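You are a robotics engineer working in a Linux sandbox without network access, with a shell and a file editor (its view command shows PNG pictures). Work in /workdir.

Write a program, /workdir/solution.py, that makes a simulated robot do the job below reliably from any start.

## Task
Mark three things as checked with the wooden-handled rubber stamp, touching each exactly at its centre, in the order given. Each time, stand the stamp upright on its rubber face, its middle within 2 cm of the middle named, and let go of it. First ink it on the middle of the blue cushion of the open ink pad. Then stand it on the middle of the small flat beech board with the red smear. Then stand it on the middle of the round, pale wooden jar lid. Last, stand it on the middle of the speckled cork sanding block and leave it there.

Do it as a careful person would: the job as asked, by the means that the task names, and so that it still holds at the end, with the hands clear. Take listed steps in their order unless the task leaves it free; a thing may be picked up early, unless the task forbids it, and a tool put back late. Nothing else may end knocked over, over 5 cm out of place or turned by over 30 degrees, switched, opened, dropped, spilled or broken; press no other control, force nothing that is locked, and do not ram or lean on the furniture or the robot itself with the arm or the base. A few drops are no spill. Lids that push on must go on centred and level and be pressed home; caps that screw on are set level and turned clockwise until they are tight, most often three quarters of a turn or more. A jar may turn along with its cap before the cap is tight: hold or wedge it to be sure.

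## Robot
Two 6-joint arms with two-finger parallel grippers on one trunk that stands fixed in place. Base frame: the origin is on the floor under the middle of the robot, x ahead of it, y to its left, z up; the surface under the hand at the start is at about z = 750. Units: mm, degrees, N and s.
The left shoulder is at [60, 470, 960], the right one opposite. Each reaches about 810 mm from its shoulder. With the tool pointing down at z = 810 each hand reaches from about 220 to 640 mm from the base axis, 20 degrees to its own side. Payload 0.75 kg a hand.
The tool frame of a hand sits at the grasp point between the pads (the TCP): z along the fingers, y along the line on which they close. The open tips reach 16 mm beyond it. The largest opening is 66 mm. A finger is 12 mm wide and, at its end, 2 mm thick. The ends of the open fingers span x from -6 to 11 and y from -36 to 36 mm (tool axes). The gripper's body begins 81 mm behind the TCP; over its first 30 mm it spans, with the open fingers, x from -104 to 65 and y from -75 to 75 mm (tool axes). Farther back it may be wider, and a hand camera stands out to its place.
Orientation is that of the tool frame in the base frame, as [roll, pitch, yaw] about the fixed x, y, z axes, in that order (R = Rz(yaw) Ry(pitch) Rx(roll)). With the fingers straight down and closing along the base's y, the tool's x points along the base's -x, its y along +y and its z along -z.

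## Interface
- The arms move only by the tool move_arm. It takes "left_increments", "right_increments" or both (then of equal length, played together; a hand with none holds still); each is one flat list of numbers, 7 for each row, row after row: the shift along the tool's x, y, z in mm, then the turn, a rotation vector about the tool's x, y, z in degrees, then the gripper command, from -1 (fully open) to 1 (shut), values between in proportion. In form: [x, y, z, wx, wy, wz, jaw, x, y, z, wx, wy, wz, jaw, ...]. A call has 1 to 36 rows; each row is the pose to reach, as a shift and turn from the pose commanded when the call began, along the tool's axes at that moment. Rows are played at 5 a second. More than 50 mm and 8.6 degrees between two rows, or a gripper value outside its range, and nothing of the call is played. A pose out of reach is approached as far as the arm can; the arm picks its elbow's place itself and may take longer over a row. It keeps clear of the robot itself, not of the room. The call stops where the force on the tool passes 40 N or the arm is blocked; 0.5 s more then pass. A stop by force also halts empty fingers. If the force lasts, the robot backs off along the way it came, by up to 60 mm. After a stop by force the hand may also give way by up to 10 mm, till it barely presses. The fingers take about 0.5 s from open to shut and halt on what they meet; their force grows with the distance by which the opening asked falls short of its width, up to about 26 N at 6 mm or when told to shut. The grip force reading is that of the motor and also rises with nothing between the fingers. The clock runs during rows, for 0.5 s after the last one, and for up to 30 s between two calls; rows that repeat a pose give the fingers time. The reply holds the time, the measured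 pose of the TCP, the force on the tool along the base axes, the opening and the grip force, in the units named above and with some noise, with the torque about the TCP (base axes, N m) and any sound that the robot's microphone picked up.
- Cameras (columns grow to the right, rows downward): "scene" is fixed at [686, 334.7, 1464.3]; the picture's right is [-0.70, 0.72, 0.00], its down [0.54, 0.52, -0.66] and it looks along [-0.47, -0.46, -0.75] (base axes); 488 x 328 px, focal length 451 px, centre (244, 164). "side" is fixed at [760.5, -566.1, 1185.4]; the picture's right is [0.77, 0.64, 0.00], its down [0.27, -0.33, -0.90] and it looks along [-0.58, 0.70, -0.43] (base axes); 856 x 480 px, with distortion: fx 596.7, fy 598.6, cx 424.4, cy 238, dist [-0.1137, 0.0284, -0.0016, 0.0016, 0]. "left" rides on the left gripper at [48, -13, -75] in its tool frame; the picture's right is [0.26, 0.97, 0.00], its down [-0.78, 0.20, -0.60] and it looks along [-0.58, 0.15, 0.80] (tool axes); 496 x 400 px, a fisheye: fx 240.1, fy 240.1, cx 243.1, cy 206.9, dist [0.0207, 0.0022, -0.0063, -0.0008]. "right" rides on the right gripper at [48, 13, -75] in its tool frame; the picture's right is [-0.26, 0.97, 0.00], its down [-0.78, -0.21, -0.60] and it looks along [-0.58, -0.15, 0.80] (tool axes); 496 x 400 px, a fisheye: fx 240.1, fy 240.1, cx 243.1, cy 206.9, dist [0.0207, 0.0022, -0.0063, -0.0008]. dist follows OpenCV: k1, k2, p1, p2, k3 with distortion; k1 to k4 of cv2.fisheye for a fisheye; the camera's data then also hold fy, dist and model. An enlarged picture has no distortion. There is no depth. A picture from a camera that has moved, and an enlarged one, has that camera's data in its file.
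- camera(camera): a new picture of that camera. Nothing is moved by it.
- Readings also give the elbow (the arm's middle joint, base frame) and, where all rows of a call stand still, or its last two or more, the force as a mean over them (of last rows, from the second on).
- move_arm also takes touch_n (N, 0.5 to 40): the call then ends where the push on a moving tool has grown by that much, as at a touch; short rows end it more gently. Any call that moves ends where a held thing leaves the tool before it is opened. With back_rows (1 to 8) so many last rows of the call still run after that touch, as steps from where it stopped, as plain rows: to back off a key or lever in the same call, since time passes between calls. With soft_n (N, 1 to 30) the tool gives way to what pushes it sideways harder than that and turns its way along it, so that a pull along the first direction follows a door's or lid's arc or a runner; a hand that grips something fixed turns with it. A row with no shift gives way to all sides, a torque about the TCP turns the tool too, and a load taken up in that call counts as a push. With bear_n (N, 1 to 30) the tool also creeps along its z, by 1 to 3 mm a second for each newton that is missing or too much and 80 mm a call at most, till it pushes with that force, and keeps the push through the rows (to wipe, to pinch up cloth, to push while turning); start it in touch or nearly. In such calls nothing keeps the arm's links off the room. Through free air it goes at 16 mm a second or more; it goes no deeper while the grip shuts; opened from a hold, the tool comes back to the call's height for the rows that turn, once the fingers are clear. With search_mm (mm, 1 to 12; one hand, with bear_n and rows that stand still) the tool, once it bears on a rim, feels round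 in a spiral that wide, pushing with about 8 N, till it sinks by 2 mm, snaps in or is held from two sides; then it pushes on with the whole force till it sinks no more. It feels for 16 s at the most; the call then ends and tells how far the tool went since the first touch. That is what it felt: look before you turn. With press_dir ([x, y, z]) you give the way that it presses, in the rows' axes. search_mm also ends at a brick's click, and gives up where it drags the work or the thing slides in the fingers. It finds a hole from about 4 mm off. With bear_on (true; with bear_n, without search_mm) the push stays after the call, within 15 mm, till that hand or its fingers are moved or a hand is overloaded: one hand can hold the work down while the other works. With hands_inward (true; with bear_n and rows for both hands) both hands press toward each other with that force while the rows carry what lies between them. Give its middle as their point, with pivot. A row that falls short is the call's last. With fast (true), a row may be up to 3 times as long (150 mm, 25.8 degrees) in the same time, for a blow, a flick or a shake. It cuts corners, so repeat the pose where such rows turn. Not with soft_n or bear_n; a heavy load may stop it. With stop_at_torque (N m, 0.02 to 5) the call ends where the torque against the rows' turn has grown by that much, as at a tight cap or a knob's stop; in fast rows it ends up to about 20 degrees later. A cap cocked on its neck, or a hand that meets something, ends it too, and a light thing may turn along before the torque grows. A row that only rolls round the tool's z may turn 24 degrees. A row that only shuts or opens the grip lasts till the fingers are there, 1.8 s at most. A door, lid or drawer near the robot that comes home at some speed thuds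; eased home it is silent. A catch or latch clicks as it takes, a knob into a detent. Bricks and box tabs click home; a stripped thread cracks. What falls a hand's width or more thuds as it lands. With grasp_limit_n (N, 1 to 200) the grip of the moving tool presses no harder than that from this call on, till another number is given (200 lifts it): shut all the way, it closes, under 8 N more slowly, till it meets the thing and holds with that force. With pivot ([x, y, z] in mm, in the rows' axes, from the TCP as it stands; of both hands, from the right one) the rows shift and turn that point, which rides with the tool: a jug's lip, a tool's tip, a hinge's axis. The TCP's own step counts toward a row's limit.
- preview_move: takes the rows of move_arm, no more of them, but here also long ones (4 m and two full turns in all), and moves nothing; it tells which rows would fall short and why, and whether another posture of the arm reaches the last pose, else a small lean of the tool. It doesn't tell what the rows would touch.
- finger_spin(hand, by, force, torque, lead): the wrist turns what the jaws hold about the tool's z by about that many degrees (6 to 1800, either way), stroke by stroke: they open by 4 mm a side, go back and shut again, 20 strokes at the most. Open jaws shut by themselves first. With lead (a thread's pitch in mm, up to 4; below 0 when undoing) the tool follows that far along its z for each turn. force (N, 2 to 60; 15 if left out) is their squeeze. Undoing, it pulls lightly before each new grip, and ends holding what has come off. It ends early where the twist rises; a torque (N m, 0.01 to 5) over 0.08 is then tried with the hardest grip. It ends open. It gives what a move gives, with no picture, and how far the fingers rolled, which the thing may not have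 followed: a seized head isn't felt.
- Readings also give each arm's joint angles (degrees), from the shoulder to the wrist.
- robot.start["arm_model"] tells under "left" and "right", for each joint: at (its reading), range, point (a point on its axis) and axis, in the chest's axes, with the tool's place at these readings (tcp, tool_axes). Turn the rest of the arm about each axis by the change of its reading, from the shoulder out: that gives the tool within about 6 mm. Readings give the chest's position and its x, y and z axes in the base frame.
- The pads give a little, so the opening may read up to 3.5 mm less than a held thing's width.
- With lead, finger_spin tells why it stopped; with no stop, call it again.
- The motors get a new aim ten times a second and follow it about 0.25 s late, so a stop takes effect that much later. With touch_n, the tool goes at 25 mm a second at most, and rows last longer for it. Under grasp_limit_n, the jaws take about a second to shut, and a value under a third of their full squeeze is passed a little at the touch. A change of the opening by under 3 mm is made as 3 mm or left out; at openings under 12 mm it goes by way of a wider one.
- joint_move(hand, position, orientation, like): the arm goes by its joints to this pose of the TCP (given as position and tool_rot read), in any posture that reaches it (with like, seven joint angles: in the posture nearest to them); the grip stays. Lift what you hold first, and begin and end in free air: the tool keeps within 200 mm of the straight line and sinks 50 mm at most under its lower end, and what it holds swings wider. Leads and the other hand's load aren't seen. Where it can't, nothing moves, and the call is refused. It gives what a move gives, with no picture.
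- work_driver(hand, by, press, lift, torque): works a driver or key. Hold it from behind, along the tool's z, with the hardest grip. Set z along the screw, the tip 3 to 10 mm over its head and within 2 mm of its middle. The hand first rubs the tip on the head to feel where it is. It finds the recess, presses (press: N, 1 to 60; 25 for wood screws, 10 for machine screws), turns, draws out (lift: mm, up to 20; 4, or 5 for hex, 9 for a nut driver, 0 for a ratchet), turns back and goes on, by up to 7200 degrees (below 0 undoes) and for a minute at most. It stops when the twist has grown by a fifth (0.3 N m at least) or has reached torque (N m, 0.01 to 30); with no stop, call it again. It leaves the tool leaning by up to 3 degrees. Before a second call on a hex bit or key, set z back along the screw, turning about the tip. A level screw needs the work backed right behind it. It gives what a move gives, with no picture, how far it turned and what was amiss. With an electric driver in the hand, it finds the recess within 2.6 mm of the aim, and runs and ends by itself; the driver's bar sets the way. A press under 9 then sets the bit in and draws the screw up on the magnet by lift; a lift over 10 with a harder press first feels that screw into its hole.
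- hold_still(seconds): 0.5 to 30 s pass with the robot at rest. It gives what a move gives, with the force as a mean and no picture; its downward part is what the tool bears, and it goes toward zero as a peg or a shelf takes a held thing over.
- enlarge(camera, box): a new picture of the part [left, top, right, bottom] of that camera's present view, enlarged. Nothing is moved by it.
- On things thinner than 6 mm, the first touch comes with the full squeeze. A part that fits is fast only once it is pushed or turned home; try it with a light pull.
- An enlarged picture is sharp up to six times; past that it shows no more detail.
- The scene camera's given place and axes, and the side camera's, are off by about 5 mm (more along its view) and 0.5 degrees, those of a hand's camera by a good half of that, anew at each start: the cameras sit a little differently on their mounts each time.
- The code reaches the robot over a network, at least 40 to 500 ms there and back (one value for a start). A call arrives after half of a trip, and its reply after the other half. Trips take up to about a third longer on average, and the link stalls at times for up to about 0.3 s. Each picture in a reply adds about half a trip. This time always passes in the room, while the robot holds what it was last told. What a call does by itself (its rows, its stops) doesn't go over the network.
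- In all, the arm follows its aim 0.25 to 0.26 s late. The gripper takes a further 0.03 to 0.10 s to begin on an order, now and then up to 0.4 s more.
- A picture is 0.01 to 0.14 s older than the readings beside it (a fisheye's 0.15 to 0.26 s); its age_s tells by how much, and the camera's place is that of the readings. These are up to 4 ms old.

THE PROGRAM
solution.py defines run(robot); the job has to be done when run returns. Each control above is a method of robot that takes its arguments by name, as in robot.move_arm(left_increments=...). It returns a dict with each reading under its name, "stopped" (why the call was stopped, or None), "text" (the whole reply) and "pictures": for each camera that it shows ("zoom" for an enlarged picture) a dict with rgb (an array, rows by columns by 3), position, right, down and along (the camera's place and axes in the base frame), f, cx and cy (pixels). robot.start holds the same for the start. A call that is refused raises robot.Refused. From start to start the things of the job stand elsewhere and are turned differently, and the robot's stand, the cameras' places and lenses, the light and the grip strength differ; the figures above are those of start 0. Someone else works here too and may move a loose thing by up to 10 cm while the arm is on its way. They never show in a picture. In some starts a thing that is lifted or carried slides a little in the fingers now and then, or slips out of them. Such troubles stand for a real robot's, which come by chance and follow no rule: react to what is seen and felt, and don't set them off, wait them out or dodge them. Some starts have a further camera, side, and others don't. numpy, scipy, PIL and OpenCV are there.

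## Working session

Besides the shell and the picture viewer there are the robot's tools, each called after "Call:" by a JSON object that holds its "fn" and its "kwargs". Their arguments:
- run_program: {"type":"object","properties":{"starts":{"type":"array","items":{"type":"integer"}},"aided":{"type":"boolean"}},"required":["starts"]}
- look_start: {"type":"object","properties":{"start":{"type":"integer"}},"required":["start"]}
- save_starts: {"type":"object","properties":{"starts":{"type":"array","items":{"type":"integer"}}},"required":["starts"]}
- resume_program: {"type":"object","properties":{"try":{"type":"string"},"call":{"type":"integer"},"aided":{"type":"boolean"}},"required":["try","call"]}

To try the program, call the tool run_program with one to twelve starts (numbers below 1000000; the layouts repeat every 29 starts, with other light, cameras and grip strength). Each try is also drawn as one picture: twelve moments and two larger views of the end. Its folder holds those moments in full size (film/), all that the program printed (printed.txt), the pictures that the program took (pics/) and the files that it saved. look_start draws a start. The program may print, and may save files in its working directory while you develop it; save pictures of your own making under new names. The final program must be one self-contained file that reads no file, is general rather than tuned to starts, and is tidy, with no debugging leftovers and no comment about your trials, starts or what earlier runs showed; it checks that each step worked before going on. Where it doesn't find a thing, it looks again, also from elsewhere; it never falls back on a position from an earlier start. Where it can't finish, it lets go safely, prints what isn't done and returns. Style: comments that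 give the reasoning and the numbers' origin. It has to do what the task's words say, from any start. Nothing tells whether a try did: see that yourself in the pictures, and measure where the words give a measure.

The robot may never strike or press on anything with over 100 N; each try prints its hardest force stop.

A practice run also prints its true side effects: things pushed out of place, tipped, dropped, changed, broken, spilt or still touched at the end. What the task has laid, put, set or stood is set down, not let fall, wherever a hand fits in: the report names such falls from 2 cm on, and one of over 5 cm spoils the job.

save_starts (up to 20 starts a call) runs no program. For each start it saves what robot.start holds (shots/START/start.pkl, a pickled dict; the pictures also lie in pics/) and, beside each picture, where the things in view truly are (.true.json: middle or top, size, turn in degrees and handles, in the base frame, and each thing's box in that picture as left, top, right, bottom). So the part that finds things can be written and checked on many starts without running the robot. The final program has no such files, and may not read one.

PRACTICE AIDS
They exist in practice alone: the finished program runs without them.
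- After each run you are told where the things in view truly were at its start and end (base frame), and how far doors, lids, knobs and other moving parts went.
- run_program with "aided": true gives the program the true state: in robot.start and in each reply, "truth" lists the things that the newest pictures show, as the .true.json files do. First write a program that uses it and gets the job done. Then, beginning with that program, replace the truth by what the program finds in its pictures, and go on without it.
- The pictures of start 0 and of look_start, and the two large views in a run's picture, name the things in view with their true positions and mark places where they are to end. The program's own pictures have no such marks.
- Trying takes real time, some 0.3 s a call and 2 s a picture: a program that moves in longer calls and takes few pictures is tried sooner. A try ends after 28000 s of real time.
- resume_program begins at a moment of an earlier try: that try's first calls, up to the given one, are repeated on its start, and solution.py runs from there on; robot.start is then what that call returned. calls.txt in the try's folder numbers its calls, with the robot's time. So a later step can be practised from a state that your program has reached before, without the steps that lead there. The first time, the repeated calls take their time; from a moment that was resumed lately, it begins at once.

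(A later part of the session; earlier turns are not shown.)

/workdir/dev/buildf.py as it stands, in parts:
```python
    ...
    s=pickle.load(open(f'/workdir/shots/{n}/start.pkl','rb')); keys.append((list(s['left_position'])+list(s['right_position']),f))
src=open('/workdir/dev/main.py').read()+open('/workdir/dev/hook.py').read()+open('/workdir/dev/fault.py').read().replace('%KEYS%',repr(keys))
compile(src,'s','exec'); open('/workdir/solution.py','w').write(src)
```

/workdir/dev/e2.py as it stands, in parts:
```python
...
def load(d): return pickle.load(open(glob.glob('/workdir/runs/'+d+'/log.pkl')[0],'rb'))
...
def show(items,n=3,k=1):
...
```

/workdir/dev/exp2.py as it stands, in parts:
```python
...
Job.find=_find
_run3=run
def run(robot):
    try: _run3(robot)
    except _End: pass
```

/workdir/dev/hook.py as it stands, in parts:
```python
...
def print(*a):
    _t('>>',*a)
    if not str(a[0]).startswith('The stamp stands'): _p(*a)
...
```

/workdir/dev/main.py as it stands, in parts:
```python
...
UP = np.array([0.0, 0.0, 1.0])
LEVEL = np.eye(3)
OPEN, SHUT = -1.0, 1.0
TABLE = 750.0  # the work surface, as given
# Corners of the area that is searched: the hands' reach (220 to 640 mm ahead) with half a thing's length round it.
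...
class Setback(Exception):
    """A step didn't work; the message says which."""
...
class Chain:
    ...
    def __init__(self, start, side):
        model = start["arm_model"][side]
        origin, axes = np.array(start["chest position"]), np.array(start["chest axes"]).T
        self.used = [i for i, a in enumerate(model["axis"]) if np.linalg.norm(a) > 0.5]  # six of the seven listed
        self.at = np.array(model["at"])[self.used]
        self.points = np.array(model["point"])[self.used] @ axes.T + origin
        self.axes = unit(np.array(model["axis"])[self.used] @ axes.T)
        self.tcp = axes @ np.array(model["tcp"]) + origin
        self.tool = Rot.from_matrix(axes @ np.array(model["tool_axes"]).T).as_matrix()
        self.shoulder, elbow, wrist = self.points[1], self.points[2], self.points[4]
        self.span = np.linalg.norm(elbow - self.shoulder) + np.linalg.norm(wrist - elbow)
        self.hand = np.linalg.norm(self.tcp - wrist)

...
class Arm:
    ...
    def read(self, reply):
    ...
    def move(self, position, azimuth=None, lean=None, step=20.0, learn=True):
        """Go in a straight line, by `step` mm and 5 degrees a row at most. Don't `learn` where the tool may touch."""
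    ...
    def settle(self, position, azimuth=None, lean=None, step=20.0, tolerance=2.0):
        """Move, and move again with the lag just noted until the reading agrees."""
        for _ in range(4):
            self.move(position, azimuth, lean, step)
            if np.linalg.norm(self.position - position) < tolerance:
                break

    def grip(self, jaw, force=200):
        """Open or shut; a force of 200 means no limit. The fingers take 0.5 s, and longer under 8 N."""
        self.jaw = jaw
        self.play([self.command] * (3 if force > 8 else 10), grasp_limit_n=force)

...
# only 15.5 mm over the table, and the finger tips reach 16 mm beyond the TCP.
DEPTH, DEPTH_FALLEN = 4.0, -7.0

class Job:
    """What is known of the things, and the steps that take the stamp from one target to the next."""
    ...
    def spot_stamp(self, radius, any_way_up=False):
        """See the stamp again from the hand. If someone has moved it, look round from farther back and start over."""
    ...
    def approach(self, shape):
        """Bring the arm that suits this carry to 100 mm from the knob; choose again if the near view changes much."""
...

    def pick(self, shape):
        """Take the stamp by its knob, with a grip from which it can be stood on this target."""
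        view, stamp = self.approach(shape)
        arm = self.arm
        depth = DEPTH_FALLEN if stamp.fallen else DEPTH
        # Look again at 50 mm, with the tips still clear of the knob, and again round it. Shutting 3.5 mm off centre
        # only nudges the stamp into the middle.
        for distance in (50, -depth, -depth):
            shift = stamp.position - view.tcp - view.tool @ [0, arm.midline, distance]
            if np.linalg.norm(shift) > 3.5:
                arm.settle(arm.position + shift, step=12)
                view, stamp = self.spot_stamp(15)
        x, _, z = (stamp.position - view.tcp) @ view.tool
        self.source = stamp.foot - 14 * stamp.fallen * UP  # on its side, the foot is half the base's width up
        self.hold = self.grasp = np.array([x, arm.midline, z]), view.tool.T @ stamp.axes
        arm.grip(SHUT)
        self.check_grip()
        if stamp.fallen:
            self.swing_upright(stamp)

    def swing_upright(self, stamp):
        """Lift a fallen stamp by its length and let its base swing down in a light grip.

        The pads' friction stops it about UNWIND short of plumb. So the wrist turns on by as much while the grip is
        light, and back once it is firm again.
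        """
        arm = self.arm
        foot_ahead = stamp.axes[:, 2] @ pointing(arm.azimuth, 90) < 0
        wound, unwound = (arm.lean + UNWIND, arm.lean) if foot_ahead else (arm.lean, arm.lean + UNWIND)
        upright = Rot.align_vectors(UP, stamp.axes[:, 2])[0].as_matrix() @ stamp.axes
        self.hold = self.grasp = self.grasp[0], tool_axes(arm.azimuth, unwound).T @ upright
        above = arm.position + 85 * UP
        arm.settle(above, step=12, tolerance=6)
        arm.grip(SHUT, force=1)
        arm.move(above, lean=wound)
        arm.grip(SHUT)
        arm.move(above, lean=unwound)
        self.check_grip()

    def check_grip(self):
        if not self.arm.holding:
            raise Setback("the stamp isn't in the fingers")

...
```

Call:
{"fn": "run_program", "kwargs": {"starts": [0,3,7,16], "aided": true}}

```text
start 0: the program ran to its end; ended at 197 s after 167 calls; force stops 6, the hardest at 49 N; side effects: stamp tipped; picture: runs/020_start0/film.png
truly, at the start (base frame, mm): rubber stamp middle [396.0, -32.0, 789.0], turned -90.0 degrees; ink pad top [390.0, 80.0, 764.0], turned 82.0 degrees; beech base board middle [511.0, 16.0, 756.0], turned -138.0 degrees; lid middle [480.0, -110.0, 763.0], turned -90.0 degrees; sanding block middle [315.0, -116.0, 765.0], turned -66.0 degrees; ink pad middle [354.0, 85.0, 758.0], turned 82.0 degrees; sponge middle [370.0, -350.0, 766.0]; kitchen scale tare button middle [624.0, -125.0, 769.0], slid to -0.0 (shut 0.0, open 2.0); large brass pulley middle [510.0, 190.0, 756.0], turned -82.0 degrees; large brass pulley middle [555.0, 130.0, 756.0], turned -104.0 degrees; long steel bolt middle [482.0, 260.0, 753.0], turned 50.0 degrees; windmill sails middle [679.0, 180.0, 959.0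], turned to -0.0 degrees (shut 0.0, open 360.0); spray bottle trigger middle [740.0, -233.0, 975.0], turned to -0.0 degrees (shut 0.0, open 20.0); green five-hole strip middle [605.0, 80.0, 750.0], turned -102.0 degrees; oil dish middle [590.0, -400.0, 773.0], turned -90.0 degrees; spray bottle middle [740.0, -270.0, 885.0], turned -90.0 degrees
truly, at the end (base frame, mm): rubber stamp middle [343.0, -51.0, 766.0], turned -124.0 degrees; ink pad top [390.0, 84.0, 764.0], turned 84.0 degrees; beech base board middle [511.0, 16.0, 756.0], turned -138.0 degrees; lid middle [480.0, -110.0, 763.0], turned -90.0 degrees; sanding block middle [314.0, -102.0, 765.0], turned -52.0 degrees; wooden sorting tray middle [400.0, 430.0, 763.0], turned -90.0 degrees; long steel bolt middle [338.0, 455.0, 757.0], turned -70.0 degrees; sponge middle [370.0, -350.0, 766.0]; green five-hole strip middle [424.0, 519.0, 754.0], turned -82.0 degrees; red five-hole strip middle [452.0, 520.0, 754.0], turned -96.0 degrees; long steel bolt middle [482.0, 260.0, 753.0], turned 50.0 degrees; cleaning cloth middle [403.0, -504.0, 751.0], its own corners [[304.0, -411.0, 751.0], [308.0, -598.0, 751.0], [496.0, -595.0, 751.0], [492.0, -408.0, 751.0]], 100% lying open; pick-up magnet middle [550.0, 490.0, 764.0], turned -90.0 degrees; large brass pulley middle [510.0, 190.0, 756.0], turned -82.0 degrees; oil dish middle [590.0, -400.0, 773.0], turned -90.0 degrees; green triangular bracket middle [455.0, 618.0, 756.0], turned -55.0 degrees
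truly, parts that move: kitchen scale tare button slides from 0 (shut) to 2 (open) mm: -0 at the start, -0 to -0 on the way, -0 at the end; windmill sails turns from 0 (shut) to 360 (open) degrees: -0 at the start, -0 to -0 on the way, -0 at the end; spray bottle trigger turns from 0 (shut) to 20 (open) degrees: -0 at the start, -0 to -0 on the way, -0 at the end; winding key turns from 0 (shut) to 360 (open) degrees: 0 at the start, 0 to 0 on the way, 0 at the end
FAULT ('drop', 0, 0.3, 0.0, 0)
TRUTH MOVED ink pad [390.  80. 764.] [390.  84. 764.]
TRUTH MOVED sanding block [ 315. -116.  765.] [ 302. -126.  765.]
The carry to the blue cushion was broken off: injected drop.
Setback at the blue cushion: the stamp isn't in the fingers.
Setback at the blue cushion: the right arm's move ended early (stopped in row 4 (right hand): the held thing left the tool; the commanded pose is now the measured one).
TRUTH MOVED sanding block [ 301. -126.  765.] [ 304. -121.  765.]
Setback at the blue cushion: the right arm's move ended early (stopped in row 3 (right hand): the force on the tool passed its limit at 48 N (the readings are from after the stop); the commanded pose is now the measured one).
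TRUTH MOVED sanding block [ 304. -121.  765.] [ 305. -118.  765.]
Setback at the blue cushion: the right arm's move ended early (stopped in row 3 (right hand): the force on the tool passed its limit at 48 N (the readings are from after the stop); the commanded pose is now the measured one).
Setback at the blue cushion: the right arm's move ended early (stopped in row 3 (right hand): the force on the tool passed its limit at 49 N (the readings are from after the stop); the commanded pose is now the measured one).
TRUTH MOVED sanding block [ 307. -115.  765.] [ 309. -112.  765.]
Setback at the blue cushion: the right arm's move ended early (stopped in row 3 (right hand): the force on the tool passed its limit at 46 N (the readings are from after the stop); the commanded pose is now the measured one).
TRUTH MOVED sanding block [ 309. -112.  765.] [ 310. -109.  765.]
Setback at the blue cushion: the right arm's move ended early (stopped in row 3 (right hand): the force on the tool passed its limit at 46 N (the readings are from after the stop); the commanded pose is now the measured one).
TRUTH MOVED sanding block [ 311. -107.  765.] [ 313. -104.  765.]
Setback at the blue cushion: the right arm's move ended early (stopped in row 3 (right hand): the force on the tool passed its limit at 41 N (the readings are from after the stop); the commanded pose is now the measured one).
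Not done: standing the stamp on the blue cushion, the beech board, the jar lid, the cork block.
seen/true lag [0.4 4.  4.  0.7 4.  0.7]

start 3: the program ran to its end; ended at 167 s after 133 calls; force stops 0; side effects: none; picture: runs/020_start3/film.png
truly, at the start (base frame, mm): rubber stamp middle [321.0, 40.0, 789.0], turned -90.0 degrees; ink pad top [326.0, 233.0, 764.0], turned -177.0 degrees; beech base board middle [480.0, 0.0, 756.0], turned -9.0 degrees; lid middle [480.0, -110.0, 763.0], turned -90.0 degrees; sanding block middle [339.0, -56.0, 765.0], turned -169.0 degrees; ink pad middle [328.0, 197.0, 758.0], turned -177.0 degrees; long steel bolt middle [482.0, 260.0, 753.0], turned 50.0 degrees; large brass pulley middle [510.0, 190.0, 756.0], turned -82.0 degrees; large brass pulley middle [555.0, 130.0, 756.0], turned -104.0 degrees; windmill sails middle [679.0, 180.0, 959.0], turned to -0.0 degrees (shut 0.0, open 360.0); sponge middle [370.0, -350.0, 766.0]; wooden sorting tray middle [400.0, 430.0, 763.0], turned -90.0 degrees; long steel bolt middle [338.0, 455.0, 757.0], turned -70.0 degrees; green five-hole strip middle [605.0, 80.0, 750.0], turned -102.0 degrees; kitchen scale tare button middle [624.0, -125.0, 769.0], slid to -0.0 (shut 0.0, open 2.0); green five-hole strip middle [424.0, 519.0, 754.0], turned -82.0 degrees
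truly, at the end (base frame, mm): rubber stamp middle [336.0, -59.0, 819.0], turned -5.0 degrees; ink pad top [326.0, 233.0, 764.0], turned -177.0 degrees; beech base board middle [480.0, 0.0, 756.0], turned -9.0 degrees; lid middle [480.0, -110.0, 763.0], turned -90.0 degrees; sanding block middle [339.0, -56.0, 765.0], turned -169.0 degrees; sponge middle [370.0, -350.0, 766.0]; wooden sorting tray middle [400.0, 430.0, 763.0], turned -90.0 degrees; cleaning cloth middle [403.0, -504.0, 751.0], its own corners [[304.0, -411.0, 751.0], [308.0, -598.0, 751.0], [496.0, -595.0, 751.0], [492.0, -408.0, 751.0]], 100% lying open; ink pad middle [328.0, 197.0, 758.0], turned -177.0 degrees; green five-hole strip middle [424.0, 519.0, 754.0], turned -82.0 degrees; red five-hole strip middle [452.0, 520.0, 754.0], turned -96.0 degrees; long steel bolt middle [482.0, 260.0, 753.0], turned 50.0 degrees; pick-up magnet middle [550.0, 490.0, 764.0], turned -90.0 degrees; oil dish middle [590.0, -400.0, 773.0], turned -90.0 degrees; large brass pulley middle [510.0, 190.0, 756.0], turned -82.0 degrees; windmill sails middle [679.0, 180.0, 959.0], turned to -0.0 degrees (shut 0.0, open 360.0)
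truly, parts that move: windmill sails turns from 0 (shut) to 360 (open) degrees: -0 at the start, -0 to -0 on the way, -0 at the end; kitchen scale tare button slides from 0 (shut) to 2 (open) mm: -0 at the start, -0 to -0 on the way, -0 at the end; winding key turns from 0 (shut) to 360 (open) degrees: 0 at the start, 0 to 0 on the way, 0 at the end; spray bottle trigger turns from 0 (shut) to 20 (open) degrees: -0 at the start, -0 to -0 on the way, -0 at the end; brake lever turns from 0 (shut) to 30 (open) degrees: -0 at the start, -0 to -0 on the way, -0 at the end
FAULT ('target', 1, 70, 60, 20)
FAULT ('stamp', 2, -60, 70, 0)
Setback at the jar lid: the stamp isn't where it was.
seen/true 1/1 2/3 2/2 5/4 12/4 lag [0.5 2.4 0.9 0.7 0.9 0.8]

start 7: the program ran to its end; ended at 220 s after 190 calls; force stops 0; side effects: none; picture: runs/020_start7/film.png
truly, at the start (base frame, mm): rubber stamp middle [332.0, -15.0, 789.0], turned -90.0 degrees; ink pad top [321.0, 152.0, 764.0], turned 86.0 degrees; beech base board middle [425.0, 25.0, 756.0], turned -103.0 degrees; lid middle [430.0, -110.0, 763.0], turned -90.0 degrees; sanding block middle [280.0, -153.0, 765.0], turned 145.0 degrees; ink pad middle [285.0, 155.0, 758.0], turned 86.0 degrees; large brass pulley middle [460.0, 190.0, 756.0], turned -82.0 degrees; long steel bolt middle [432.0, 260.0, 753.0], turned 50.0 degrees; sponge middle [320.0, -350.0, 766.0]; spray bottle trigger middle [690.0, -233.0, 975.0], turned to -0.0 degrees (shut 0.0, open 20.0); large brass pulley middle [505.0, 130.0, 756.0], turned -104.0 degrees; windmill sails middle [629.0, 180.0, 959.0], turned to -0.0 degrees (shut 0.0, open 360.0); kitchen scale tare button middle [574.0, -125.0, 769.0], slid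 to -0.0 (shut 0.0, open 2.0); oil dish middle [540.0, -400.0, 773.0], turned -90.0 degrees; green five-hole strip middle [555.0, 80.0, 750.0], turned -102.0 degrees; spray bottle middle [690.0, -270.0, 885.0], turned -90.0 degrees
truly, at the end (base frame, mm): rubber stamp middle [283.0, -153.0, 819.0], turned -56.0 degrees; ink pad top [320.0, 153.0, 764.0], turned 86.0 degrees; beech base board middle [425.0, 25.0, 756.0], turned -103.0 degrees; lid middle [430.0, -110.0, 763.0], turned -90.0 degrees; sanding block middle [280.0, -153.0, 765.0], turned 145.0 degrees; sponge middle [320.0, -350.0, 766.0]; wooden sorting tray middle [350.0, 430.0, 763.0], turned -90.0 degrees; cleaning cloth middle [353.0, -504.0, 751.0], its own corners [[254.0, -410.0, 751.0], [258.0, -598.0, 751.0], [446.0, -595.0, 751.0], [442.0, -408.0, 751.0]], 100% lying open; long steel bolt middle [432.0, 260.0, 753.0], turned 50.0 degrees; pick-up magnet middle [500.0, 490.0, 764.0], turned -90.0 degrees; oil dish middle [540.0, -400.0, 773.0], turned -90.0 degrees; large brass pulley middle [460.0, 190.0, 756.0], turned -82.0 degrees; ink pad middle [284.0, 156.0, 758.0], turned 86.0 degrees; windmill sails middle [629.0, 180.0, 959.0], turned to -0.0 degrees (shut 0.0, open 360.0); glass storage jar middle [581.0, -536.0, 807.0], turned 50.0 degrees; hoist lead screw middle [678.0, 450.0, 880.0], turned to -0.0 degrees (shut 0.0, open 360.0)
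truly, parts that move: spray bottle trigger turns from 0 (shut) to 20 (open) degrees: -0 at the start, -0 to -0 on the way, -0 at the end; windmill sails turns from 0 (shut) to 360 (open) degrees: -0 at the start, -0 to -0 on the way, -0 at the end; kitchen scale tare button slides from 0 (shut) to 2 (open) mm: -0 at the start, -0 to -0 on the way, -0 at the end; winding key turns from 0 (shut) to 360 (open) degrees: 0 at the start, 0 to 0 on the way, 0 at the end; brake lever turns from 0 (shut) to 30 (open) degrees: -0 at the start, -0 to -0 on the way, -0 at the end; hoist lead screw turns from 0 (shut) to 360 (open) degrees: -0 at the start, -0 to -0 on the way, -0 at the end
FAULT ('drop', 1, 0.3, 0.0, 0)
The carry to the beech board was broken off: injected drop.
Setback at the beech board: the stamp isn't in the fingers.
seen/true 2/2 3/6 2/2 3/3 2/3 lag [0.4 2.4 0.8 0.8 0.9 0.8]

start 16: the program ran to its end; ended at 166 s after 128 calls; force stops 0; side effects: none; picture: runs/020_start16/film.png
truly, at the start (base frame, mm): rubber stamp middle [391.0, -33.0, 789.0], turned -90.0 degrees; ink pad top [457.0, 131.0, 764.0], turned 131.0 degrees; beech base board middle [536.0, -44.0, 756.0], turned 16.0 degrees; lid middle [530.0, -160.0, 763.0], turned -90.0 degrees; sanding block middle [379.0, -150.0, 765.0], turned -72.0 degrees; sponge middle [420.0, -400.0, 766.0]; ink pad middle [430.0, 107.0, 758.0], turned 131.0 degrees; kitchen scale tare button middle [674.0, -175.0, 769.0], slid to -0.0 (shut 0.0, open 2.0); long steel bolt middle [532.0, 210.0, 753.0], turned 50.0 degrees; large brass pulley middle [560.0, 140.0, 756.0], turned -82.0 degrees; large brass pulley middle [605.0, 80.0, 756.0], turned -104.0 degrees; spray bottle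 trigger middle [790.0, -284.0, 975.0], turned to -0.0 degrees (shut 0.0, open 20.0); green five-hole strip middle [655.0, 30.0, 750.0], turned -102.0 degrees; oil dish middle [640.0, -450.0, 773.0], turned -90.0 degrees
truly, at the end (base frame, mm): rubber stamp middle [381.0, -148.0, 819.0], turned -71.0 degrees; ink pad top [457.0, 131.0, 764.0], turned 131.0 degrees; beech base board middle [536.0, -44.0, 756.0], turned 16.0 degrees; lid middle [530.0, -160.0, 763.0], turned -90.0 degrees; sanding block middle [379.0, -150.0, 765.0], turned -72.0 degrees; sponge middle [420.0, -400.0, 766.0]; long steel bolt middle [388.0, 405.0, 757.0], turned -70.0 degrees; wooden sorting tray middle [450.0, 380.0, 763.0], turned -90.0 degrees; green five-hole strip middle [474.0, 469.0, 754.0], turned -82.0 degrees; cleaning cloth middle [453.0, -554.0, 751.0], its own corners [[354.0, -461.0, 751.0], [358.0, -648.0, 751.0], [546.0, -645.0, 751.0], [542.0, -458.0, 751.0]], 100% lying open; green triangular bracket middle [505.0, 568.0, 756.0], turned -55.0 degrees; pick-up magnet middle [600.0, 440.0, 764.0], turned -90.0 degrees; long steel bolt middle [532.0, 210.0, 753.0], turned 50.0 degrees; ink pad middle [430.0, 107.0, 758.0], turned 131.0 degrees; oil dish middle [640.0, -450.0, 773.0], turned -90.0 degrees; large brass pulley middle [560.0, 140.0, 756.0], turned -82.0 degrees
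truly, parts that move: kitchen scale tare button slides from 0 (shut) to 2 (open) mm: -0 at the start, -0 to -0 on the way, -0 at the end; spray bottle trigger turns from 0 (shut) to 20 (open) degrees: -0 at the start, -0 to -0 on the way, -0 at the end; windmill sails turns from 0 (shut) to 360 (open) degrees: -0 at the start, -0 to -0 on the way, -0 at the end; winding key turns from 0 (shut) to 360 (open) degrees: 0 at the start, 0 to 0 on the way, 0 at the end; brake lever turns from 0 (shut) to 30 (open) degrees: -0 at the start, -0 to -0 on the way, -0 at the end
FAULT ('stamp', 0, 60, -70, 30)
Setback at the blue cushion: the stamp isn't where it was.
FAULT ('target', 3, -50, 80, 0)
seen/true 6/8 6/5 4/6 2/3 1/3 lag [0.5 2.3 1.4 1.2 1.5 1. ]
```

```bash
cd /workdir && grep -A400 "after drop" runs/020_start0/trace.txt | grep -vE "^(left|right|chest)|locate (blue|beech|jar)|close_up|NOT FOUND blue" | cut -c1-200 | head -64; cd dev; python3 - <<'E'
from e2 import *
L=load('020_start0')
idx=[i for i,e in enumerate(L) if 'spot_stamp' in e['tag'] and i>12][:9]
print(idx); show([(L,i) for i in idx],3)
E
```

```text
41s after drop [399.6  30.  862.5] 0.0 {'name': 'rubber stamp', 'centre': [357.0, -84.0, 772.0], 'size': [62.0, 32.0, 78.0], 'yaw': 41.0, 'tilt': 108, 'foot_top_z': [731.0, 814.0], 'handles': [[341.0,
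41s >> The carry to the blue cushion was broken off: injected drop.
41s >> Setback at the blue cushion: the stamp isn't in the fingers.
42s   grip -1.0 65.5 true tilt 108
46s VIEW 13 note_loss/scan ('left', array([378.8,  62.4, 966.1]), -52, 10, 65.5)
46s     locate cork block [ 310.8 -135.1  780. ] tilt 0 yaw 128 score 0.89 seen 0.61 spread 1.0 cam [-1.   0.8  1.1] err [ 8.8 -9.1 -0. ]
46s     locate stamp [313.  -82.7 841. ] tilt 0 yaw 136 score 0.52 seen 0.79 spread 1.0 cam [ 0.1 -0.2  0.3] err [-28.   14.3  75. ]
46s     NOT FOUND stamp [657.1 232.  811. ] []
46s     NOT FOUND stamp [665.3 235.8 811. ] []
46s     NOT FOUND tumbled [496.  189.4 770. ] true [341. -97. 766.]
46s     NOT FOUND tumbled [348.6 -78.  795. ] true [341. -97. 766.]
46s     NOT FOUND tumbled [280.1 -84.4 795. ] true [341. -97. 766.]
54s VIEW 24 sight/find/scan ('left', array([389.2, 148.7, 970.2]), -44, 0, 65.5)
54s     NOT FOUND stamp [515.   67.1 823. ] []
54s     NOT FOUND stamp [490.9 -55.2 823. ] [(0.38, 0.9), (0.33, 0.67), (0.35, 0.75), (0.29, 0.82)]
54s     NOT FOUND stamp [414.8 337.3 811. ] [(0.24, 1.0), (0.19, 1.0), (0.28, 1.0)]
54s     NOT FOUND tumbled [511.1  77.3 795. ] true [341. -97. 766.]
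54s     NOT FOUND tumbled [501.9 196.2 770. ] true [341. -97. 766.]
54s     NOT FOUND tumbled [453.3  46.9 820. ] true [341. -97. 766.]
64s VIEW 31 sight/find/scan ('right', array([ 389.5, -128.9,  972.3]), 46, 0, 66.1)
64s     locate stamp [ 345.2 -103.4  811. ] tilt 0 yaw 74 score 0.48 seen 1.00 spread 1.1 cam [ 0.  -0.1  0.7] err [ 4.2 -6.4 45. ]
64s     NOT FOUND stamp [478.4  11.7 823. ] []
64s     NOT FOUND stamp [476.7  10.4 823. ] []
64s     tumbled stamp [342.1 -96.1 773. ] tilt 106 yaw -120 score 0.75 seen 1.00 spread 0.7 cam [ 0.5  0.2 -0.1] err [1.1 0.9 7. ]
69s   settle [354. -84. 871.] [ 2.9 -3.1  0.2]
69s VIEW 36 pick/approach/spot_stamp ('right', array([357.3, -86.9, 871.7]), 45, -10, 66.1)
69s     tumbled stamp [338.5 -94.2 772.5] tilt 107 yaw -131 score 0.79 seen 1.00 spread 0.7 cam [ 0.6  0.4 -0. ] err [-2.5  2.8  6.5]
76s   settle [344. -88. 822.] [-1.6 -0.6 -2. ]
76s VIEW 37 _pick/pick/spot_stamp ('right', array([342.7, -88.8, 819.8]), 45, -10, 66.1)
76s     locate stamp [338.2 -94.8 771.3] tilt 108 yaw -139 score 0.93 seen 1.00 spread 0.6 cam [0.  0.1 0.3] err [-2.8  2.2  5.3]
77s   settle [339. -94. 778.] [ 1.6  1.  -0. ]
77s VIEW 38 _pick/pick/spot_stamp ('right', array([340.7, -92.9, 777.9]), 45, -10, 66.1)
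77s     locate stamp [337.3 -94.7 769.6] tilt 109 yaw -142 score 0.93 seen 1.00 spread 0.6 cam [0.  0.1 0.7] err [-3.7  2.3  3.6]
79s   grip 1.0 29.9 true tilt 109
82s   settle [341. -93. 862.] [ 0.7 -0.5 -0.1]
83s STOP time_s: 83.2
83s >> Setback at the blue cushion: the right arm's move ended early (stopped in row 4 (right hand): the held thing left the tool; the commanded pose is now the measured one).
85s   grip -1.0 65.8 true tilt 89
88s VIEW 39 note_loss/scan ('right', array([341.1, -93.7, 969.9]), 53, 0, 65.8)
88s     locate cork block [ 304.4 -123.3  780. ] tilt 0 yaw 126 score 0.99 seen 1.00 spread 0.5 cam [ 0.  -0.4 -0.8] err [3.4 2.7 0. ]
88s     NOT FOUND stamp [475.9  19.5 823.1] []
88s     NOT FOUND stamp [472.9  15.5 823.1] []
88s     NOT FOUND stamp [442.1 -83.7 836. ] [(0.22, 0.89), (0.19, 0.91), (0.12, 0.79)]
88s     NOT FOUND tumbled [310.5 -50.5 770. ] true [308. -51. 766.]
88s     NOT FOUND tumbled [502.2  41.8 795. ] true [308. -51. 766.]
88s     NOT FOUND tumbled [500.2   0.9 820. ] true [308. -51. 766.]
100s VIEW 50 sight/find/scan ('left', array([394. , 148.9, 969.9]), -44, 0, 65.5)
100s     NOT FOUND stamp [514.1  65.1 823. ] []
100s     NOT FOUND stamp [491.4 -45.2 823. ] [(0.4, 0.79), (0.32, 1.0), (0.27, 0.97), (0.33, 0.73)]
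100s     NOT FOUND tumbled [322.1 -46.1 770. ] true [308. -51. 766.]
100s     NOT FOUND tumbled [512.1  76.2 795. ] true [308. -51. 766.]
100s     NOT FOUND tumbled [454.   45.7 820. ] true [308. -51. 766.]
109s VIEW 56 sight/find/scan ('right', array([ 388.4, -130.3,  968.6]), 46, 0, 65.8)
109s     NOT FOUND stamp [477.6  11.9 823.1] []
109s     NOT FOUND stamp [475.8  10.5 823.1] []
109s     NOT FOUND stamp [499.  -12.1 823.1] []
109s     tumbled stamp [316.6 -64.7 793.7] tilt 56 yaw -127 score 0.74 seen 1.00 spread 0.8 cam [-0.5 -0.4  0.7] err [  8.6 -13.7  27.7]
117s   settle [317. -65. 894.] [ 1.2  0.3 -0. ]
117s VIEW 61 pick/approach/spot_stamp ('right', array([317.8, -64.4, 893.7]), -25, 0, 65.8)
117s     NOT FOUND tumbled [316.6 -64.7 793.7] true [308. -51. 766.]
117s     locate stamp [304.6 -41.8 792.5] tilt 61 yaw -126 score 0.44 seen 1.00 spread 0.6 cam [ 0.5 -0.1  1. ] err [-3.4  9.2 26.5]
120s   settle [305. -42. 892.] [0.2 0.2 0.2]
120s VIEW 62 pick/approach/spot_stamp ('right', array([304.8, -41.6, 892.7]), -35, 0, 65.8)
120s     tumbled stamp [306.7 -43.5 765.7] tilt 91 yaw -123 score 0.77 seen 1.00 spread 0.6 cam [ 0.2 -0.1  1. ] err [-1.3  7.5 -0.3]
[36, 37, 38, 61, 62, 63, 64, 65, 66]
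```

View /workdir/dev/v.png

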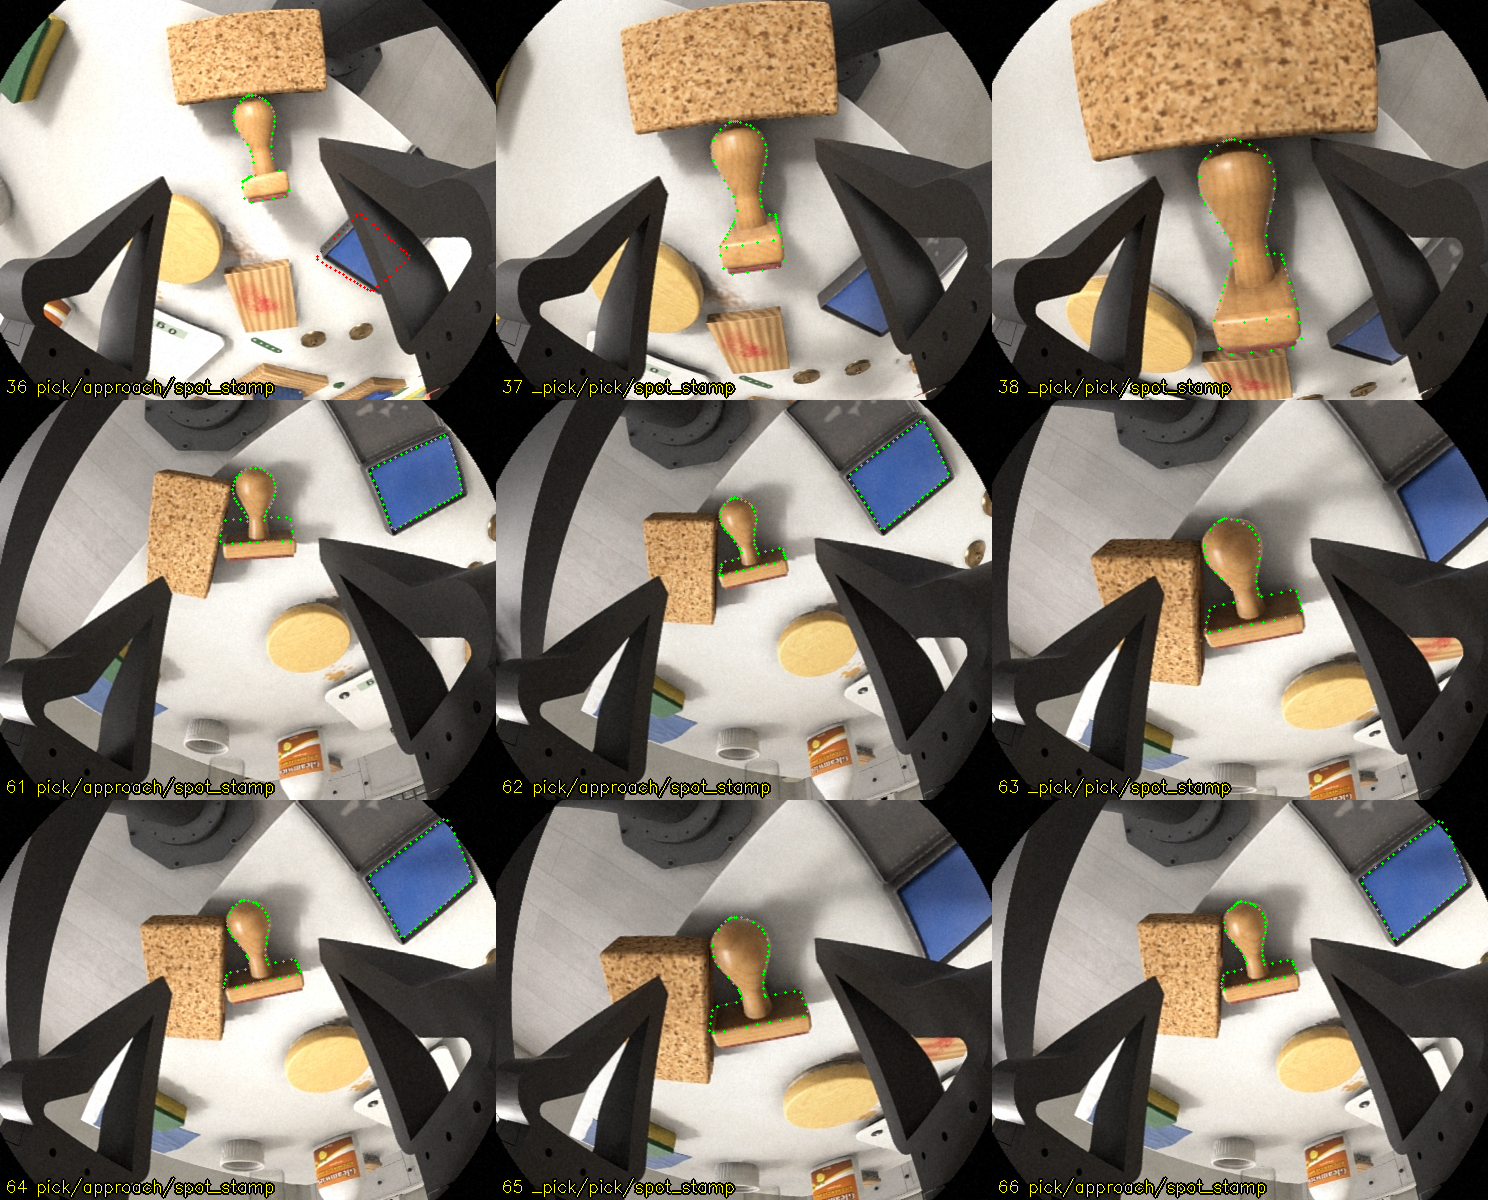

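```bash
cd /workdir && python3 - <<'E'
s=open('dev/main.py').read()
def rep(a,b):
    global s
    assert a in s,a
    s=s.replace(a,b,1)
def between(a,b,new):
    global s
    i=s.index(a); j=s.index(b,i)
    s=s[:i]+new+s[j:]
rep("OPEN, SHUT = -1.0, 1.0\n","OPEN, NARROW, SHUT = -1.0, -0.35, 1.0  # gripper commands for 66, 45 and 0 mm\n")
rep("DEPTH, DEPTH_FALLEN = 4.0, -7.0","DEPTH, DEPTH_FALLEN = 4.0, -3.0")
between("    def pick(self, shape):","    def swing_upright(",'''    def pick(self, shape):
        """Take the stamp by its knob, with a grip from which it can be stood on this target."""
        view, stamp = self.approach(shape)
        arm, fallen = self.arm, stamp.fallen
        # A fallen knob lies low among the other things, so the fingers go in no wider than they need to.
        jaw, depth = (NARROW, DEPTH_FALLEN) if fallen else (OPEN, DEPTH)
        if arm.jaw != jaw:
            arm.grip(jaw)

        def shift(distance):
            return stamp.position - view.tcp - view.tool @ [0, arm.midline, distance]

        # Look again at 50 mm, with the tips still clear of the knob, and again round it. Shutting 3.5 mm off centre
        # only nudges the stamp into the middle.
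        for distance in (50, -depth, -depth):
            if np.linalg.norm(shift(distance)) > 3.5:
                if fallen and distance < 50:  # a finger may land on something: go slowly and don't insist
                    arm.move(arm.position + shift(distance), step=5, learn=False)
                else:
                    arm.settle(arm.position + shift(distance), step=12)
                view, stamp = self.spot_stamp(15)
        if np.linalg.norm(shift(-depth)) > 12:  # the width of a finger
            raise Setback("the fingers don't get round the knob")
        x, _, z = (stamp.position - view.tcp) @ view.tool
        self.source = stamp.foot - 14 * fallen * UP  # on its side, the foot is half the base's width up
        self.hold = self.grasp = np.array([x, arm.midline, z]), view.tool.T @ stamp.axes
        arm.grip(SHUT)
        self.check_grip()
        if fallen:
            self.swing_upright(stamp)

''')
open('dev/main.py','w').write(s)
import pickle
st=pickle.load(open('shots/0/start.pkl','rb'))
open('dev/resume_tail.py','w').write('''
_run3=run
def run(robot):
    robot.start.setdefault('arm_model',%r)
    robot.start['pictures']={'scene':0,'side':0}
    _ji=Job.__init__
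    def init(s,r):
        _ji(s,r); s.lost=np.array([330.,-80,862]); s.source=np.array([340.,-90,750])
    Job.__init__=init
    _run3(robot)
''' % (__import__('json').loads(__import__('json').dumps(st['arm_model'],default=lambda o:o.tolist())),))
E
cat dev/main.py dev/hook.py dev/resume_tail.py > solution.py; python3 -m py_compile solution.py; rm -rf __pycache__; awk '$2>=75 && $2<=89' runs/020_start0/calls.txt
```

```text
66 75.5 s move_arm
67 75.6 s camera
68 77.4 s move_arm
69 77.5 s camera
70 79.2 s move_arm
71 81.7 s move_arm
72 83.2 s move_arm
73 85.1 s move_arm
74 86.5 s move_arm
75 87.9 s move_arm
76 88.0 s camera
77 88.2 s enlarge
78 88.8 s enlarge
79 89.0 s enlarge
```

Call:
{"fn": "resume_program", "kwargs": {"try": "020_start0", "call": 75, "aided": true}}

```text
start 0: the program ran to its end; ended at 427 s after 258 calls; force stops 0; side effects: sanding block tipped; stamp tipped; sanding block was pushed out of place; stamp is still touched; stamp was dropped, not set down; picture: runs/021_start0/film.png
truly, at the start (base frame, mm): rubber stamp middle [396.0, -32.0, 789.0], turned -90.0 degrees; ink pad top [390.0, 80.0, 764.0], turned 82.0 degrees; beech base board middle [511.0, 16.0, 756.0], turned -138.0 degrees; lid middle [480.0, -110.0, 763.0], turned -90.0 degrees; sanding block middle [315.0, -116.0, 765.0], turned -66.0 degrees; ink pad middle [354.0, 85.0, 758.0], turned 82.0 degrees; sponge middle [370.0, -350.0, 766.0]; kitchen scale tare button middle [624.0, -125.0, 769.0], slid to -0.0 (shut 0.0, open 2.0); large brass pulley middle [510.0, 190.0, 756.0], turned -82.0 degrees; large brass pulley middle [555.0, 130.0, 756.0], turned -104.0 degrees; long steel bolt middle [482.0, 260.0, 753.0], turned 50.0 degrees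; windmill sails middle [679.0, 180.0, 959.0], turned to -0.0 degrees (shut 0.0, open 360.0); spray bottle trigger middle [740.0, -233.0, 975.0], turned to -0.0 degrees (shut 0.0, open 20.0); green five-hole strip middle [605.0, 80.0, 750.0], turned -102.0 degrees; oil dish middle [590.0, -400.0, 773.0], turned -90.0 degrees; spray bottle middle [740.0, -270.0, 885.0], turned -90.0 degrees
truly, at the end (base frame, mm): rubber stamp middle [79.0, 65.0, 162.0], turned -55.0 degrees; ink pad top [390.0, 84.0, 764.0], turned 84.0 degrees; beech base board middle [511.0, 16.0, 756.0], turned -138.0 degrees; lid middle [480.0, -110.0, 763.0], turned -90.0 degrees; sanding block middle [307.0, -126.0, 781.0], turned -39.0 degrees; sponge middle [370.0, -350.0, 766.0]; long steel bolt middle [338.0, 455.0, 757.0], turned -70.0 degrees; wooden sorting tray middle [400.0, 430.0, 763.0], turned -90.0 degrees; cleaning cloth middle [403.0, -504.0, 751.0], its own corners [[304.0, -411.0, 751.0], [308.0, -598.0, 751.0], [496.0, -595.0, 751.0], [492.0, -408.0, 751.0]], 100% lying open; green five-hole strip middle [424.0, 519.0, 754.0], turned -82.0 degrees; red five-hole strip middle [452.0, 520.0, 754.0], turned -96.0 degrees; long steel bolt middle [482.0, 260.0, 753.0], turned 50.0 degrees; pick-up magnet middle [550.0, 490.0, 764.0], turned -90.0 degrees; oil dish middle [590.0, -400.0, 773.0], turned -90.0 degrees; large brass pulley middle [510.0, 190.0, 756.0], turned -82.0 degrees; green triangular bracket middle [455.0, 618.0, 756.0], turned -55.0 degrees
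truly, parts that move: kitchen scale tare button slides from 0 (shut) to 2 (open) mm: -0 at the start, -0 to -0 on the way, -0 at the end; windmill sails turns from 0 (shut) to 360 (open) degrees: -0 at the start, -0 to -0 on the way, -0 at the end; spray bottle trigger turns from 0 (shut) to 20 (open) degrees: -0 at the start, -0 to -0 on the way, -0 at the end; winding key turns from 0 (shut) to 360 (open) degrees: 0 at the start, 0 to 0 on the way, 0 at the end; brake lever turns from 0 (shut) to 30 (open) degrees: -0 at the start, -0 to -0 on the way, -0 at the end
TRUTH MOVED sanding block [ 301. -126.  765.] [ 305. -120.  788.]
TRUTH MOVED sanding block [ 305. -120.  788.] [ 305. -125.  784.]
TRUTH MOVED sanding block [ 305. -125.  784.] [ 307. -127.  781.]
Setback at the blue cushion: the right arm's move ended early (stopped in row 3 (right hand): the held thing left the tool; the commanded pose is now the measured one).
Setback at the blue cushion: the fingers don't get round the knob.
Setback at the blue cushion: the fingers don't get round the knob.
Setback at the blue cushion: the stamp isn't where it was.
Setback at the blue cushion: the stamp isn't in the fingers.
Setback at the blue cushion: the stamp isn't where it was.
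Setback at the blue cushion: the stamp isn't where it was.
Setback at the blue cushion: the stamp isn't where it was.
Not done: standing the stamp on the blue cushion, the beech board, the jar lid, the cork block.
seen/true lag [0.8 3.  1.7 2.  1.1 1.4]
```

```bash
cd /workdir && grep -vE "^(left|right|chest)|locate (blue|beech|jar|cork)|close_up|NOT FOUND (blue|stamp|tumbled)" runs/021_start0/trace.txt | cut -c1-190 | head -70; cd dev; python3 - <<'E'
from e2 import *
L=load('021_start0')
idx=[i for i,e in enumerate(L) if 'spot_stamp' in e['tag']][:12]
print(idx); show([(L,i) for i in idx],4)
im=cv2.imread('v.png'); cv2.imwrite('v.png',cv2.resize(im,None,fx=.75,fy=.75,interpolation=cv2.INTER_AREA))
E
```

```text
94s VIEW 0 sight/find/scan ('left', array([390.1, 152.9, 971. ]), -44, 0, 65.5)
102s VIEW 7 sight/find/scan ('right', array([ 391.4, -135.7,  989. ]), 46, 0, 65.8)
102s     tumbled stamp [316.8 -64.7 793.8] tilt 57 yaw -127 score 0.75 seen 1.00 spread 0.9 cam [-0.5 -0.3 -0.1] err [  8.8 -13.7  27.8]
109s   settle [317. -65. 894.] [2.9 3.5 2.7]
109s VIEW 12 pick/approach/spot_stamp ('right', array([319.7, -61.2, 896.5]), -25, 0, 65.8)
109s     locate stamp [304.3 -42.4 792. ] tilt 61 yaw -126 score 0.48 seen 1.00 spread 0.6 cam [ 0.7 -0.1  0.4] err [-3.7  8.6 26. ]
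112s   settle [304. -42. 892.] [1.5 0.7 1.4]
112s VIEW 13 pick/approach/spot_stamp ('right', array([305.8, -41.7, 893.4]), -35, 0, 65.8)
112s     tumbled stamp [306.2 -43.7 765.4] tilt 91 yaw -123 score 0.83 seen 1.00 spread 0.5 cam [ 0.2 -0.1  0.5] err [-1.8  7.3 -0.6]
115s   grip -0.35 44.7 true tilt 89
118s   settle [306. -44. 815.] [ 0.2 -0.2 -1.1]
118s VIEW 14 pick/spot_stamp ('right', array([305.8, -43.8, 813.9]), -35, 0, 44.7)
118s     locate stamp [304.3 -45.  766.4] tilt 92 yaw -123 score 0.93 seen 0.88 spread 0.5 cam [ 0.  -0.   0.2] err [-3.7  6.   0.4]
121s >> TRUTH MOVED sanding block [ 301. -126.  765.] [ 305. -120.  788.]
121s >> TRUTH MOVED sanding block [ 305. -120.  788.] [ 305. -125.  784.]
121s VIEW 15 pick/spot_stamp ('right', array([313.9, -38. , 789.1]), -35, 0, 44.7)
121s     locate stamp [301.3 -49.1 754.5] tilt 118 yaw -122 score 0.88 seen 0.74 spread 0.6 cam [0.4 1.1 3.2] err [-11.7  -1.1 -11.5]
124s >> TRUTH MOVED sanding block [ 305. -125.  784.] [ 307. -127.  781.]
124s VIEW 16 pick/spot_stamp ('right', array([306.8, -45.3, 766.2]), -35, 0, 43.8)
124s     locate stamp [309.4 -43.7 764.6] tilt 94 yaw -119 score 0.87 seen 0.78 spread 0.6 cam [-0.6 -0.7  0.7] err [-3.6  4.3 -1.4]
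125s   grip 1.0 27.8 true tilt 89
129s   settle [308. -44. 851.] [-0.5  0.3  0. ]
131s STOP time_s: 131.2
131s >> Setback at the blue cushion: the right arm's move ended early (stopped in row 3 (right hand): the held thing left the tool; the commanded pose is now the measured one).
133s   grip -1.0 65.5 true tilt 108
139s VIEW 17 note_loss/scan ('right', array([295.8, -54.9, 969. ]), 60, 5, 65.5)
139s     locate stamp [ 291.4 -107.8  811. ] tilt 0 yaw 141 score 0.60 seen 1.00 spread 1.0 cam [ 0.4 -0.6  0.2] err [ 223.4 -187.8  656. ]
139s     locate stamp [ 339.2 -147.6  811. ] tilt 0 yaw 141 score 0.52 seen 1.00 spread 1.7 cam [ 0.3 -0.3  0.4] err [ 271.2 -227.6  656. ]
139s     locate stamp [ 291.5 -107.3  811. ] tilt 0 yaw 140 score 0.59 seen 1.00 spread 1.0 cam [ 0.5 -0.7  0.3] err [ 223.5 -187.3  656. ]
153s VIEW 27 sight/find/scan ('left', array([389.3, 149.1, 963.3]), -44, 0, 65.5)
161s VIEW 32 sight/find/scan ('right', array([ 387.1, -134.3,  962.9]), 46, 0, 65.5)
161s     locate stamp [ 329.4 -140.6  811. ] tilt 0 yaw 142 score 0.61 seen 1.00 spread 0.8 cam [ 0.9 -1.  -0. ] err [ 261.4 -220.6  656. ]
161s     locate stamp [ 279.1 -100.7  811. ] tilt 0 yaw 148 score 0.58 seen 1.00 spread 1.3 cam [ 0.2 -1.3  0.1] err [ 211.1 -180.7  656. ]
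161s     locate stamp [ 328.8 -141.   811. ] tilt 0 yaw 142 score 0.61 seen 1.00 spread 1.0 cam [ 0.7 -0.9  0.1] err [ 260.8 -221.   656. ]
161s     tumbled stamp [ 339.2 -151.   824.3] tilt 17 yaw -38 score 0.73 seen 1.00 spread 0.8 cam [ 0.1 -0.3 -0. ] err [ 271.2 -231.   669.3]
172s   settle [ 296. -113.  906.] [3.2 1.9 2.1]
172s VIEW 38 pick/approach/spot_stamp ('right', array([ 299.2, -111.3,  908.4]), -41, 35, 65.5)
172s     locate stamp [ 319.  -128.5  823. ] tilt 19 yaw -42 score 0.46 seen 0.93 spread 1.2 cam [ 0.1 -0.3  1. ] err [ 251.  -208.5  668. ]
176s   settle [ 296. -110.  862.] [ 0.2 -0.   0.1]
176s VIEW 39 pick/spot_stamp ('right', array([ 296.5, -109.7,  862.5]), -41, 35, 65.5)
176s     locate stamp [ 306.4 -117.5  822.8] tilt 21 yaw -49 score 0.46 seen 1.00 spread 0.8 cam [ 0.3 -0.1  1.1] err [ 238.4 -198.5  667.8]
178s   settle [ 308. -119.  818.] [-0.4 -0.5  0.1]
178s VIEW 40 pick/spot_stamp ('right', array([ 307.8, -119.5,  818.6]), -41, 35, 65.5)
178s     locate stamp [ 293.3 -122.2  817. ] tilt 28 yaw -43 score 0.47 seen 0.93 spread 0.7 cam [0.3 0.  2.5] err [ 225.3 -203.2  662. ]
182s   settle [ 295. -124.  811.] [ 0.2 -0.2  0.2]
182s VIEW 41 pick/spot_stamp ('right', array([ 295.2, -123.9,  811.4]), -41, 35, 65.5)
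182s     locate stamp [ 312.3 -127.3  810.2] tilt 37 yaw -43 score 0.52 seen 1.00 spread 1.0 cam [ 0.3 -0.5  4.2] err [ 244.3 -208.3  655.2]
182s >> Setback at the blue cushion: the fingers don't get round the knob.
190s   settle [ 311. -177.  897.] [-4.8  0.6 -1.8]
190s VIEW 42 pick/approach/spot_stamp ('right', array([ 306.3, -176.7,  895. ]), 89, 30, 65.5)
190s     locate stamp [ 306.4 -166.8  812.6] tilt 33 yaw 137 score 0.54 seen 1.00 spread 1.0 cam [ 0.  -0.2  3.6] err [ 238.4 -247.8  657.6]
194s   settle [ 306. -192.  852.] [ 1.3  0.1 -0.8]
194s VIEW 43 pick/spot_stamp ('right', array([ 307.1, -192.1,  851.2]), 89, 30, 65.5)
194s     locate stamp [ 299.4 -182.6  817.1] tilt 35 yaw 141 score 0.55 seen 1.00 spread 0.8 cam [-0.2 -0.1  2.5] err [ 231.4 -263.6  662.1]
196s   settle [ 300. -181.  811.] [-0.3  1.3  0.9]
196s VIEW 44 pick/spot_stamp ('right', array([ 299.2, -179.3,  812. ]), 89, 30, 65.5)
196s     locate stamp [ 296.9 -200.1  819.6] tilt 43 yaw 152 score 0.71 seen 0.92 spread 0.6 cam [-0.3 -0.2  1.8] err [ 228.9 -281.1  664.6]
200s   settle [ 297. -198.  814.] [ 1.3 -0.1 -0.4]
200s VIEW 45 pick/spot_stamp ('right', array([ 298.2, -198.2,  813.9]), 89, 30, 65.5)
200s     locate stamp [ 303.7 -218.4  821.4] tilt 51 yaw 164 score 0.68 seen 0.90 spread 0.8 cam [-0.3 -0.3  1.4] err [ 235.7 -299.4  666.4]
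200s >> Setback at the blue cushion: the fingers don't get round the knob.
204s   settle [ 304. -218.  921.] [ 4.7 -3.4  0.8]
204s VIEW 46 pick/approach/spot_stamp ('right', array([ 308.4, -221.8,  922.2]), 85, 0, 65.5)
204s     locate stamp [ 325.  -178.7  824. ] tilt 36 yaw 154 score 0.59 seen 1.00 spread 0.8 cam [ 0.2 -0.2  0.7] err [ 257.  -259.7  669. ]
212s   settle [ 285. -148.  911.] [ 0.9  0.5 -1.1]
212s VIEW 47 pick/approach/spot_stamp ('right', array([ 286.1, -147.8,  909.5]), -37, 30, 65.5)
215s VIEW 48 approach/spot_stamp/scan ('right', array([ 261. , -129.1,  959.2]), -37, 30, 65.5)
215s     locate stamp [ 280.6 -100.7  811. ] tilt 0 yaw 143 score 0.57 seen 1.00 spread 1.2 cam [-0.6  0.8  0.4] err [ 212.6 -181.7  656. ]
215s     locate stamp [ 331.3 -137.7  811. ] tilt 0 yaw 144 score 0.50 seen 1.00 spread 1.7 cam [-0.6  0.2  0.9] err [ 263.3 -218.7  656. ]
215s     locate stamp [ 331.8 -137.9  811. ] tilt 0 yaw 144 score 0.52 seen 1.00 spread 1.4 cam [-0.6  0.1  1.1] err [ 263.8 -218.9  656. ]
[12, 13, 14, 15, 16, 38, 39, 40, 41, 42, 43, 44]
```

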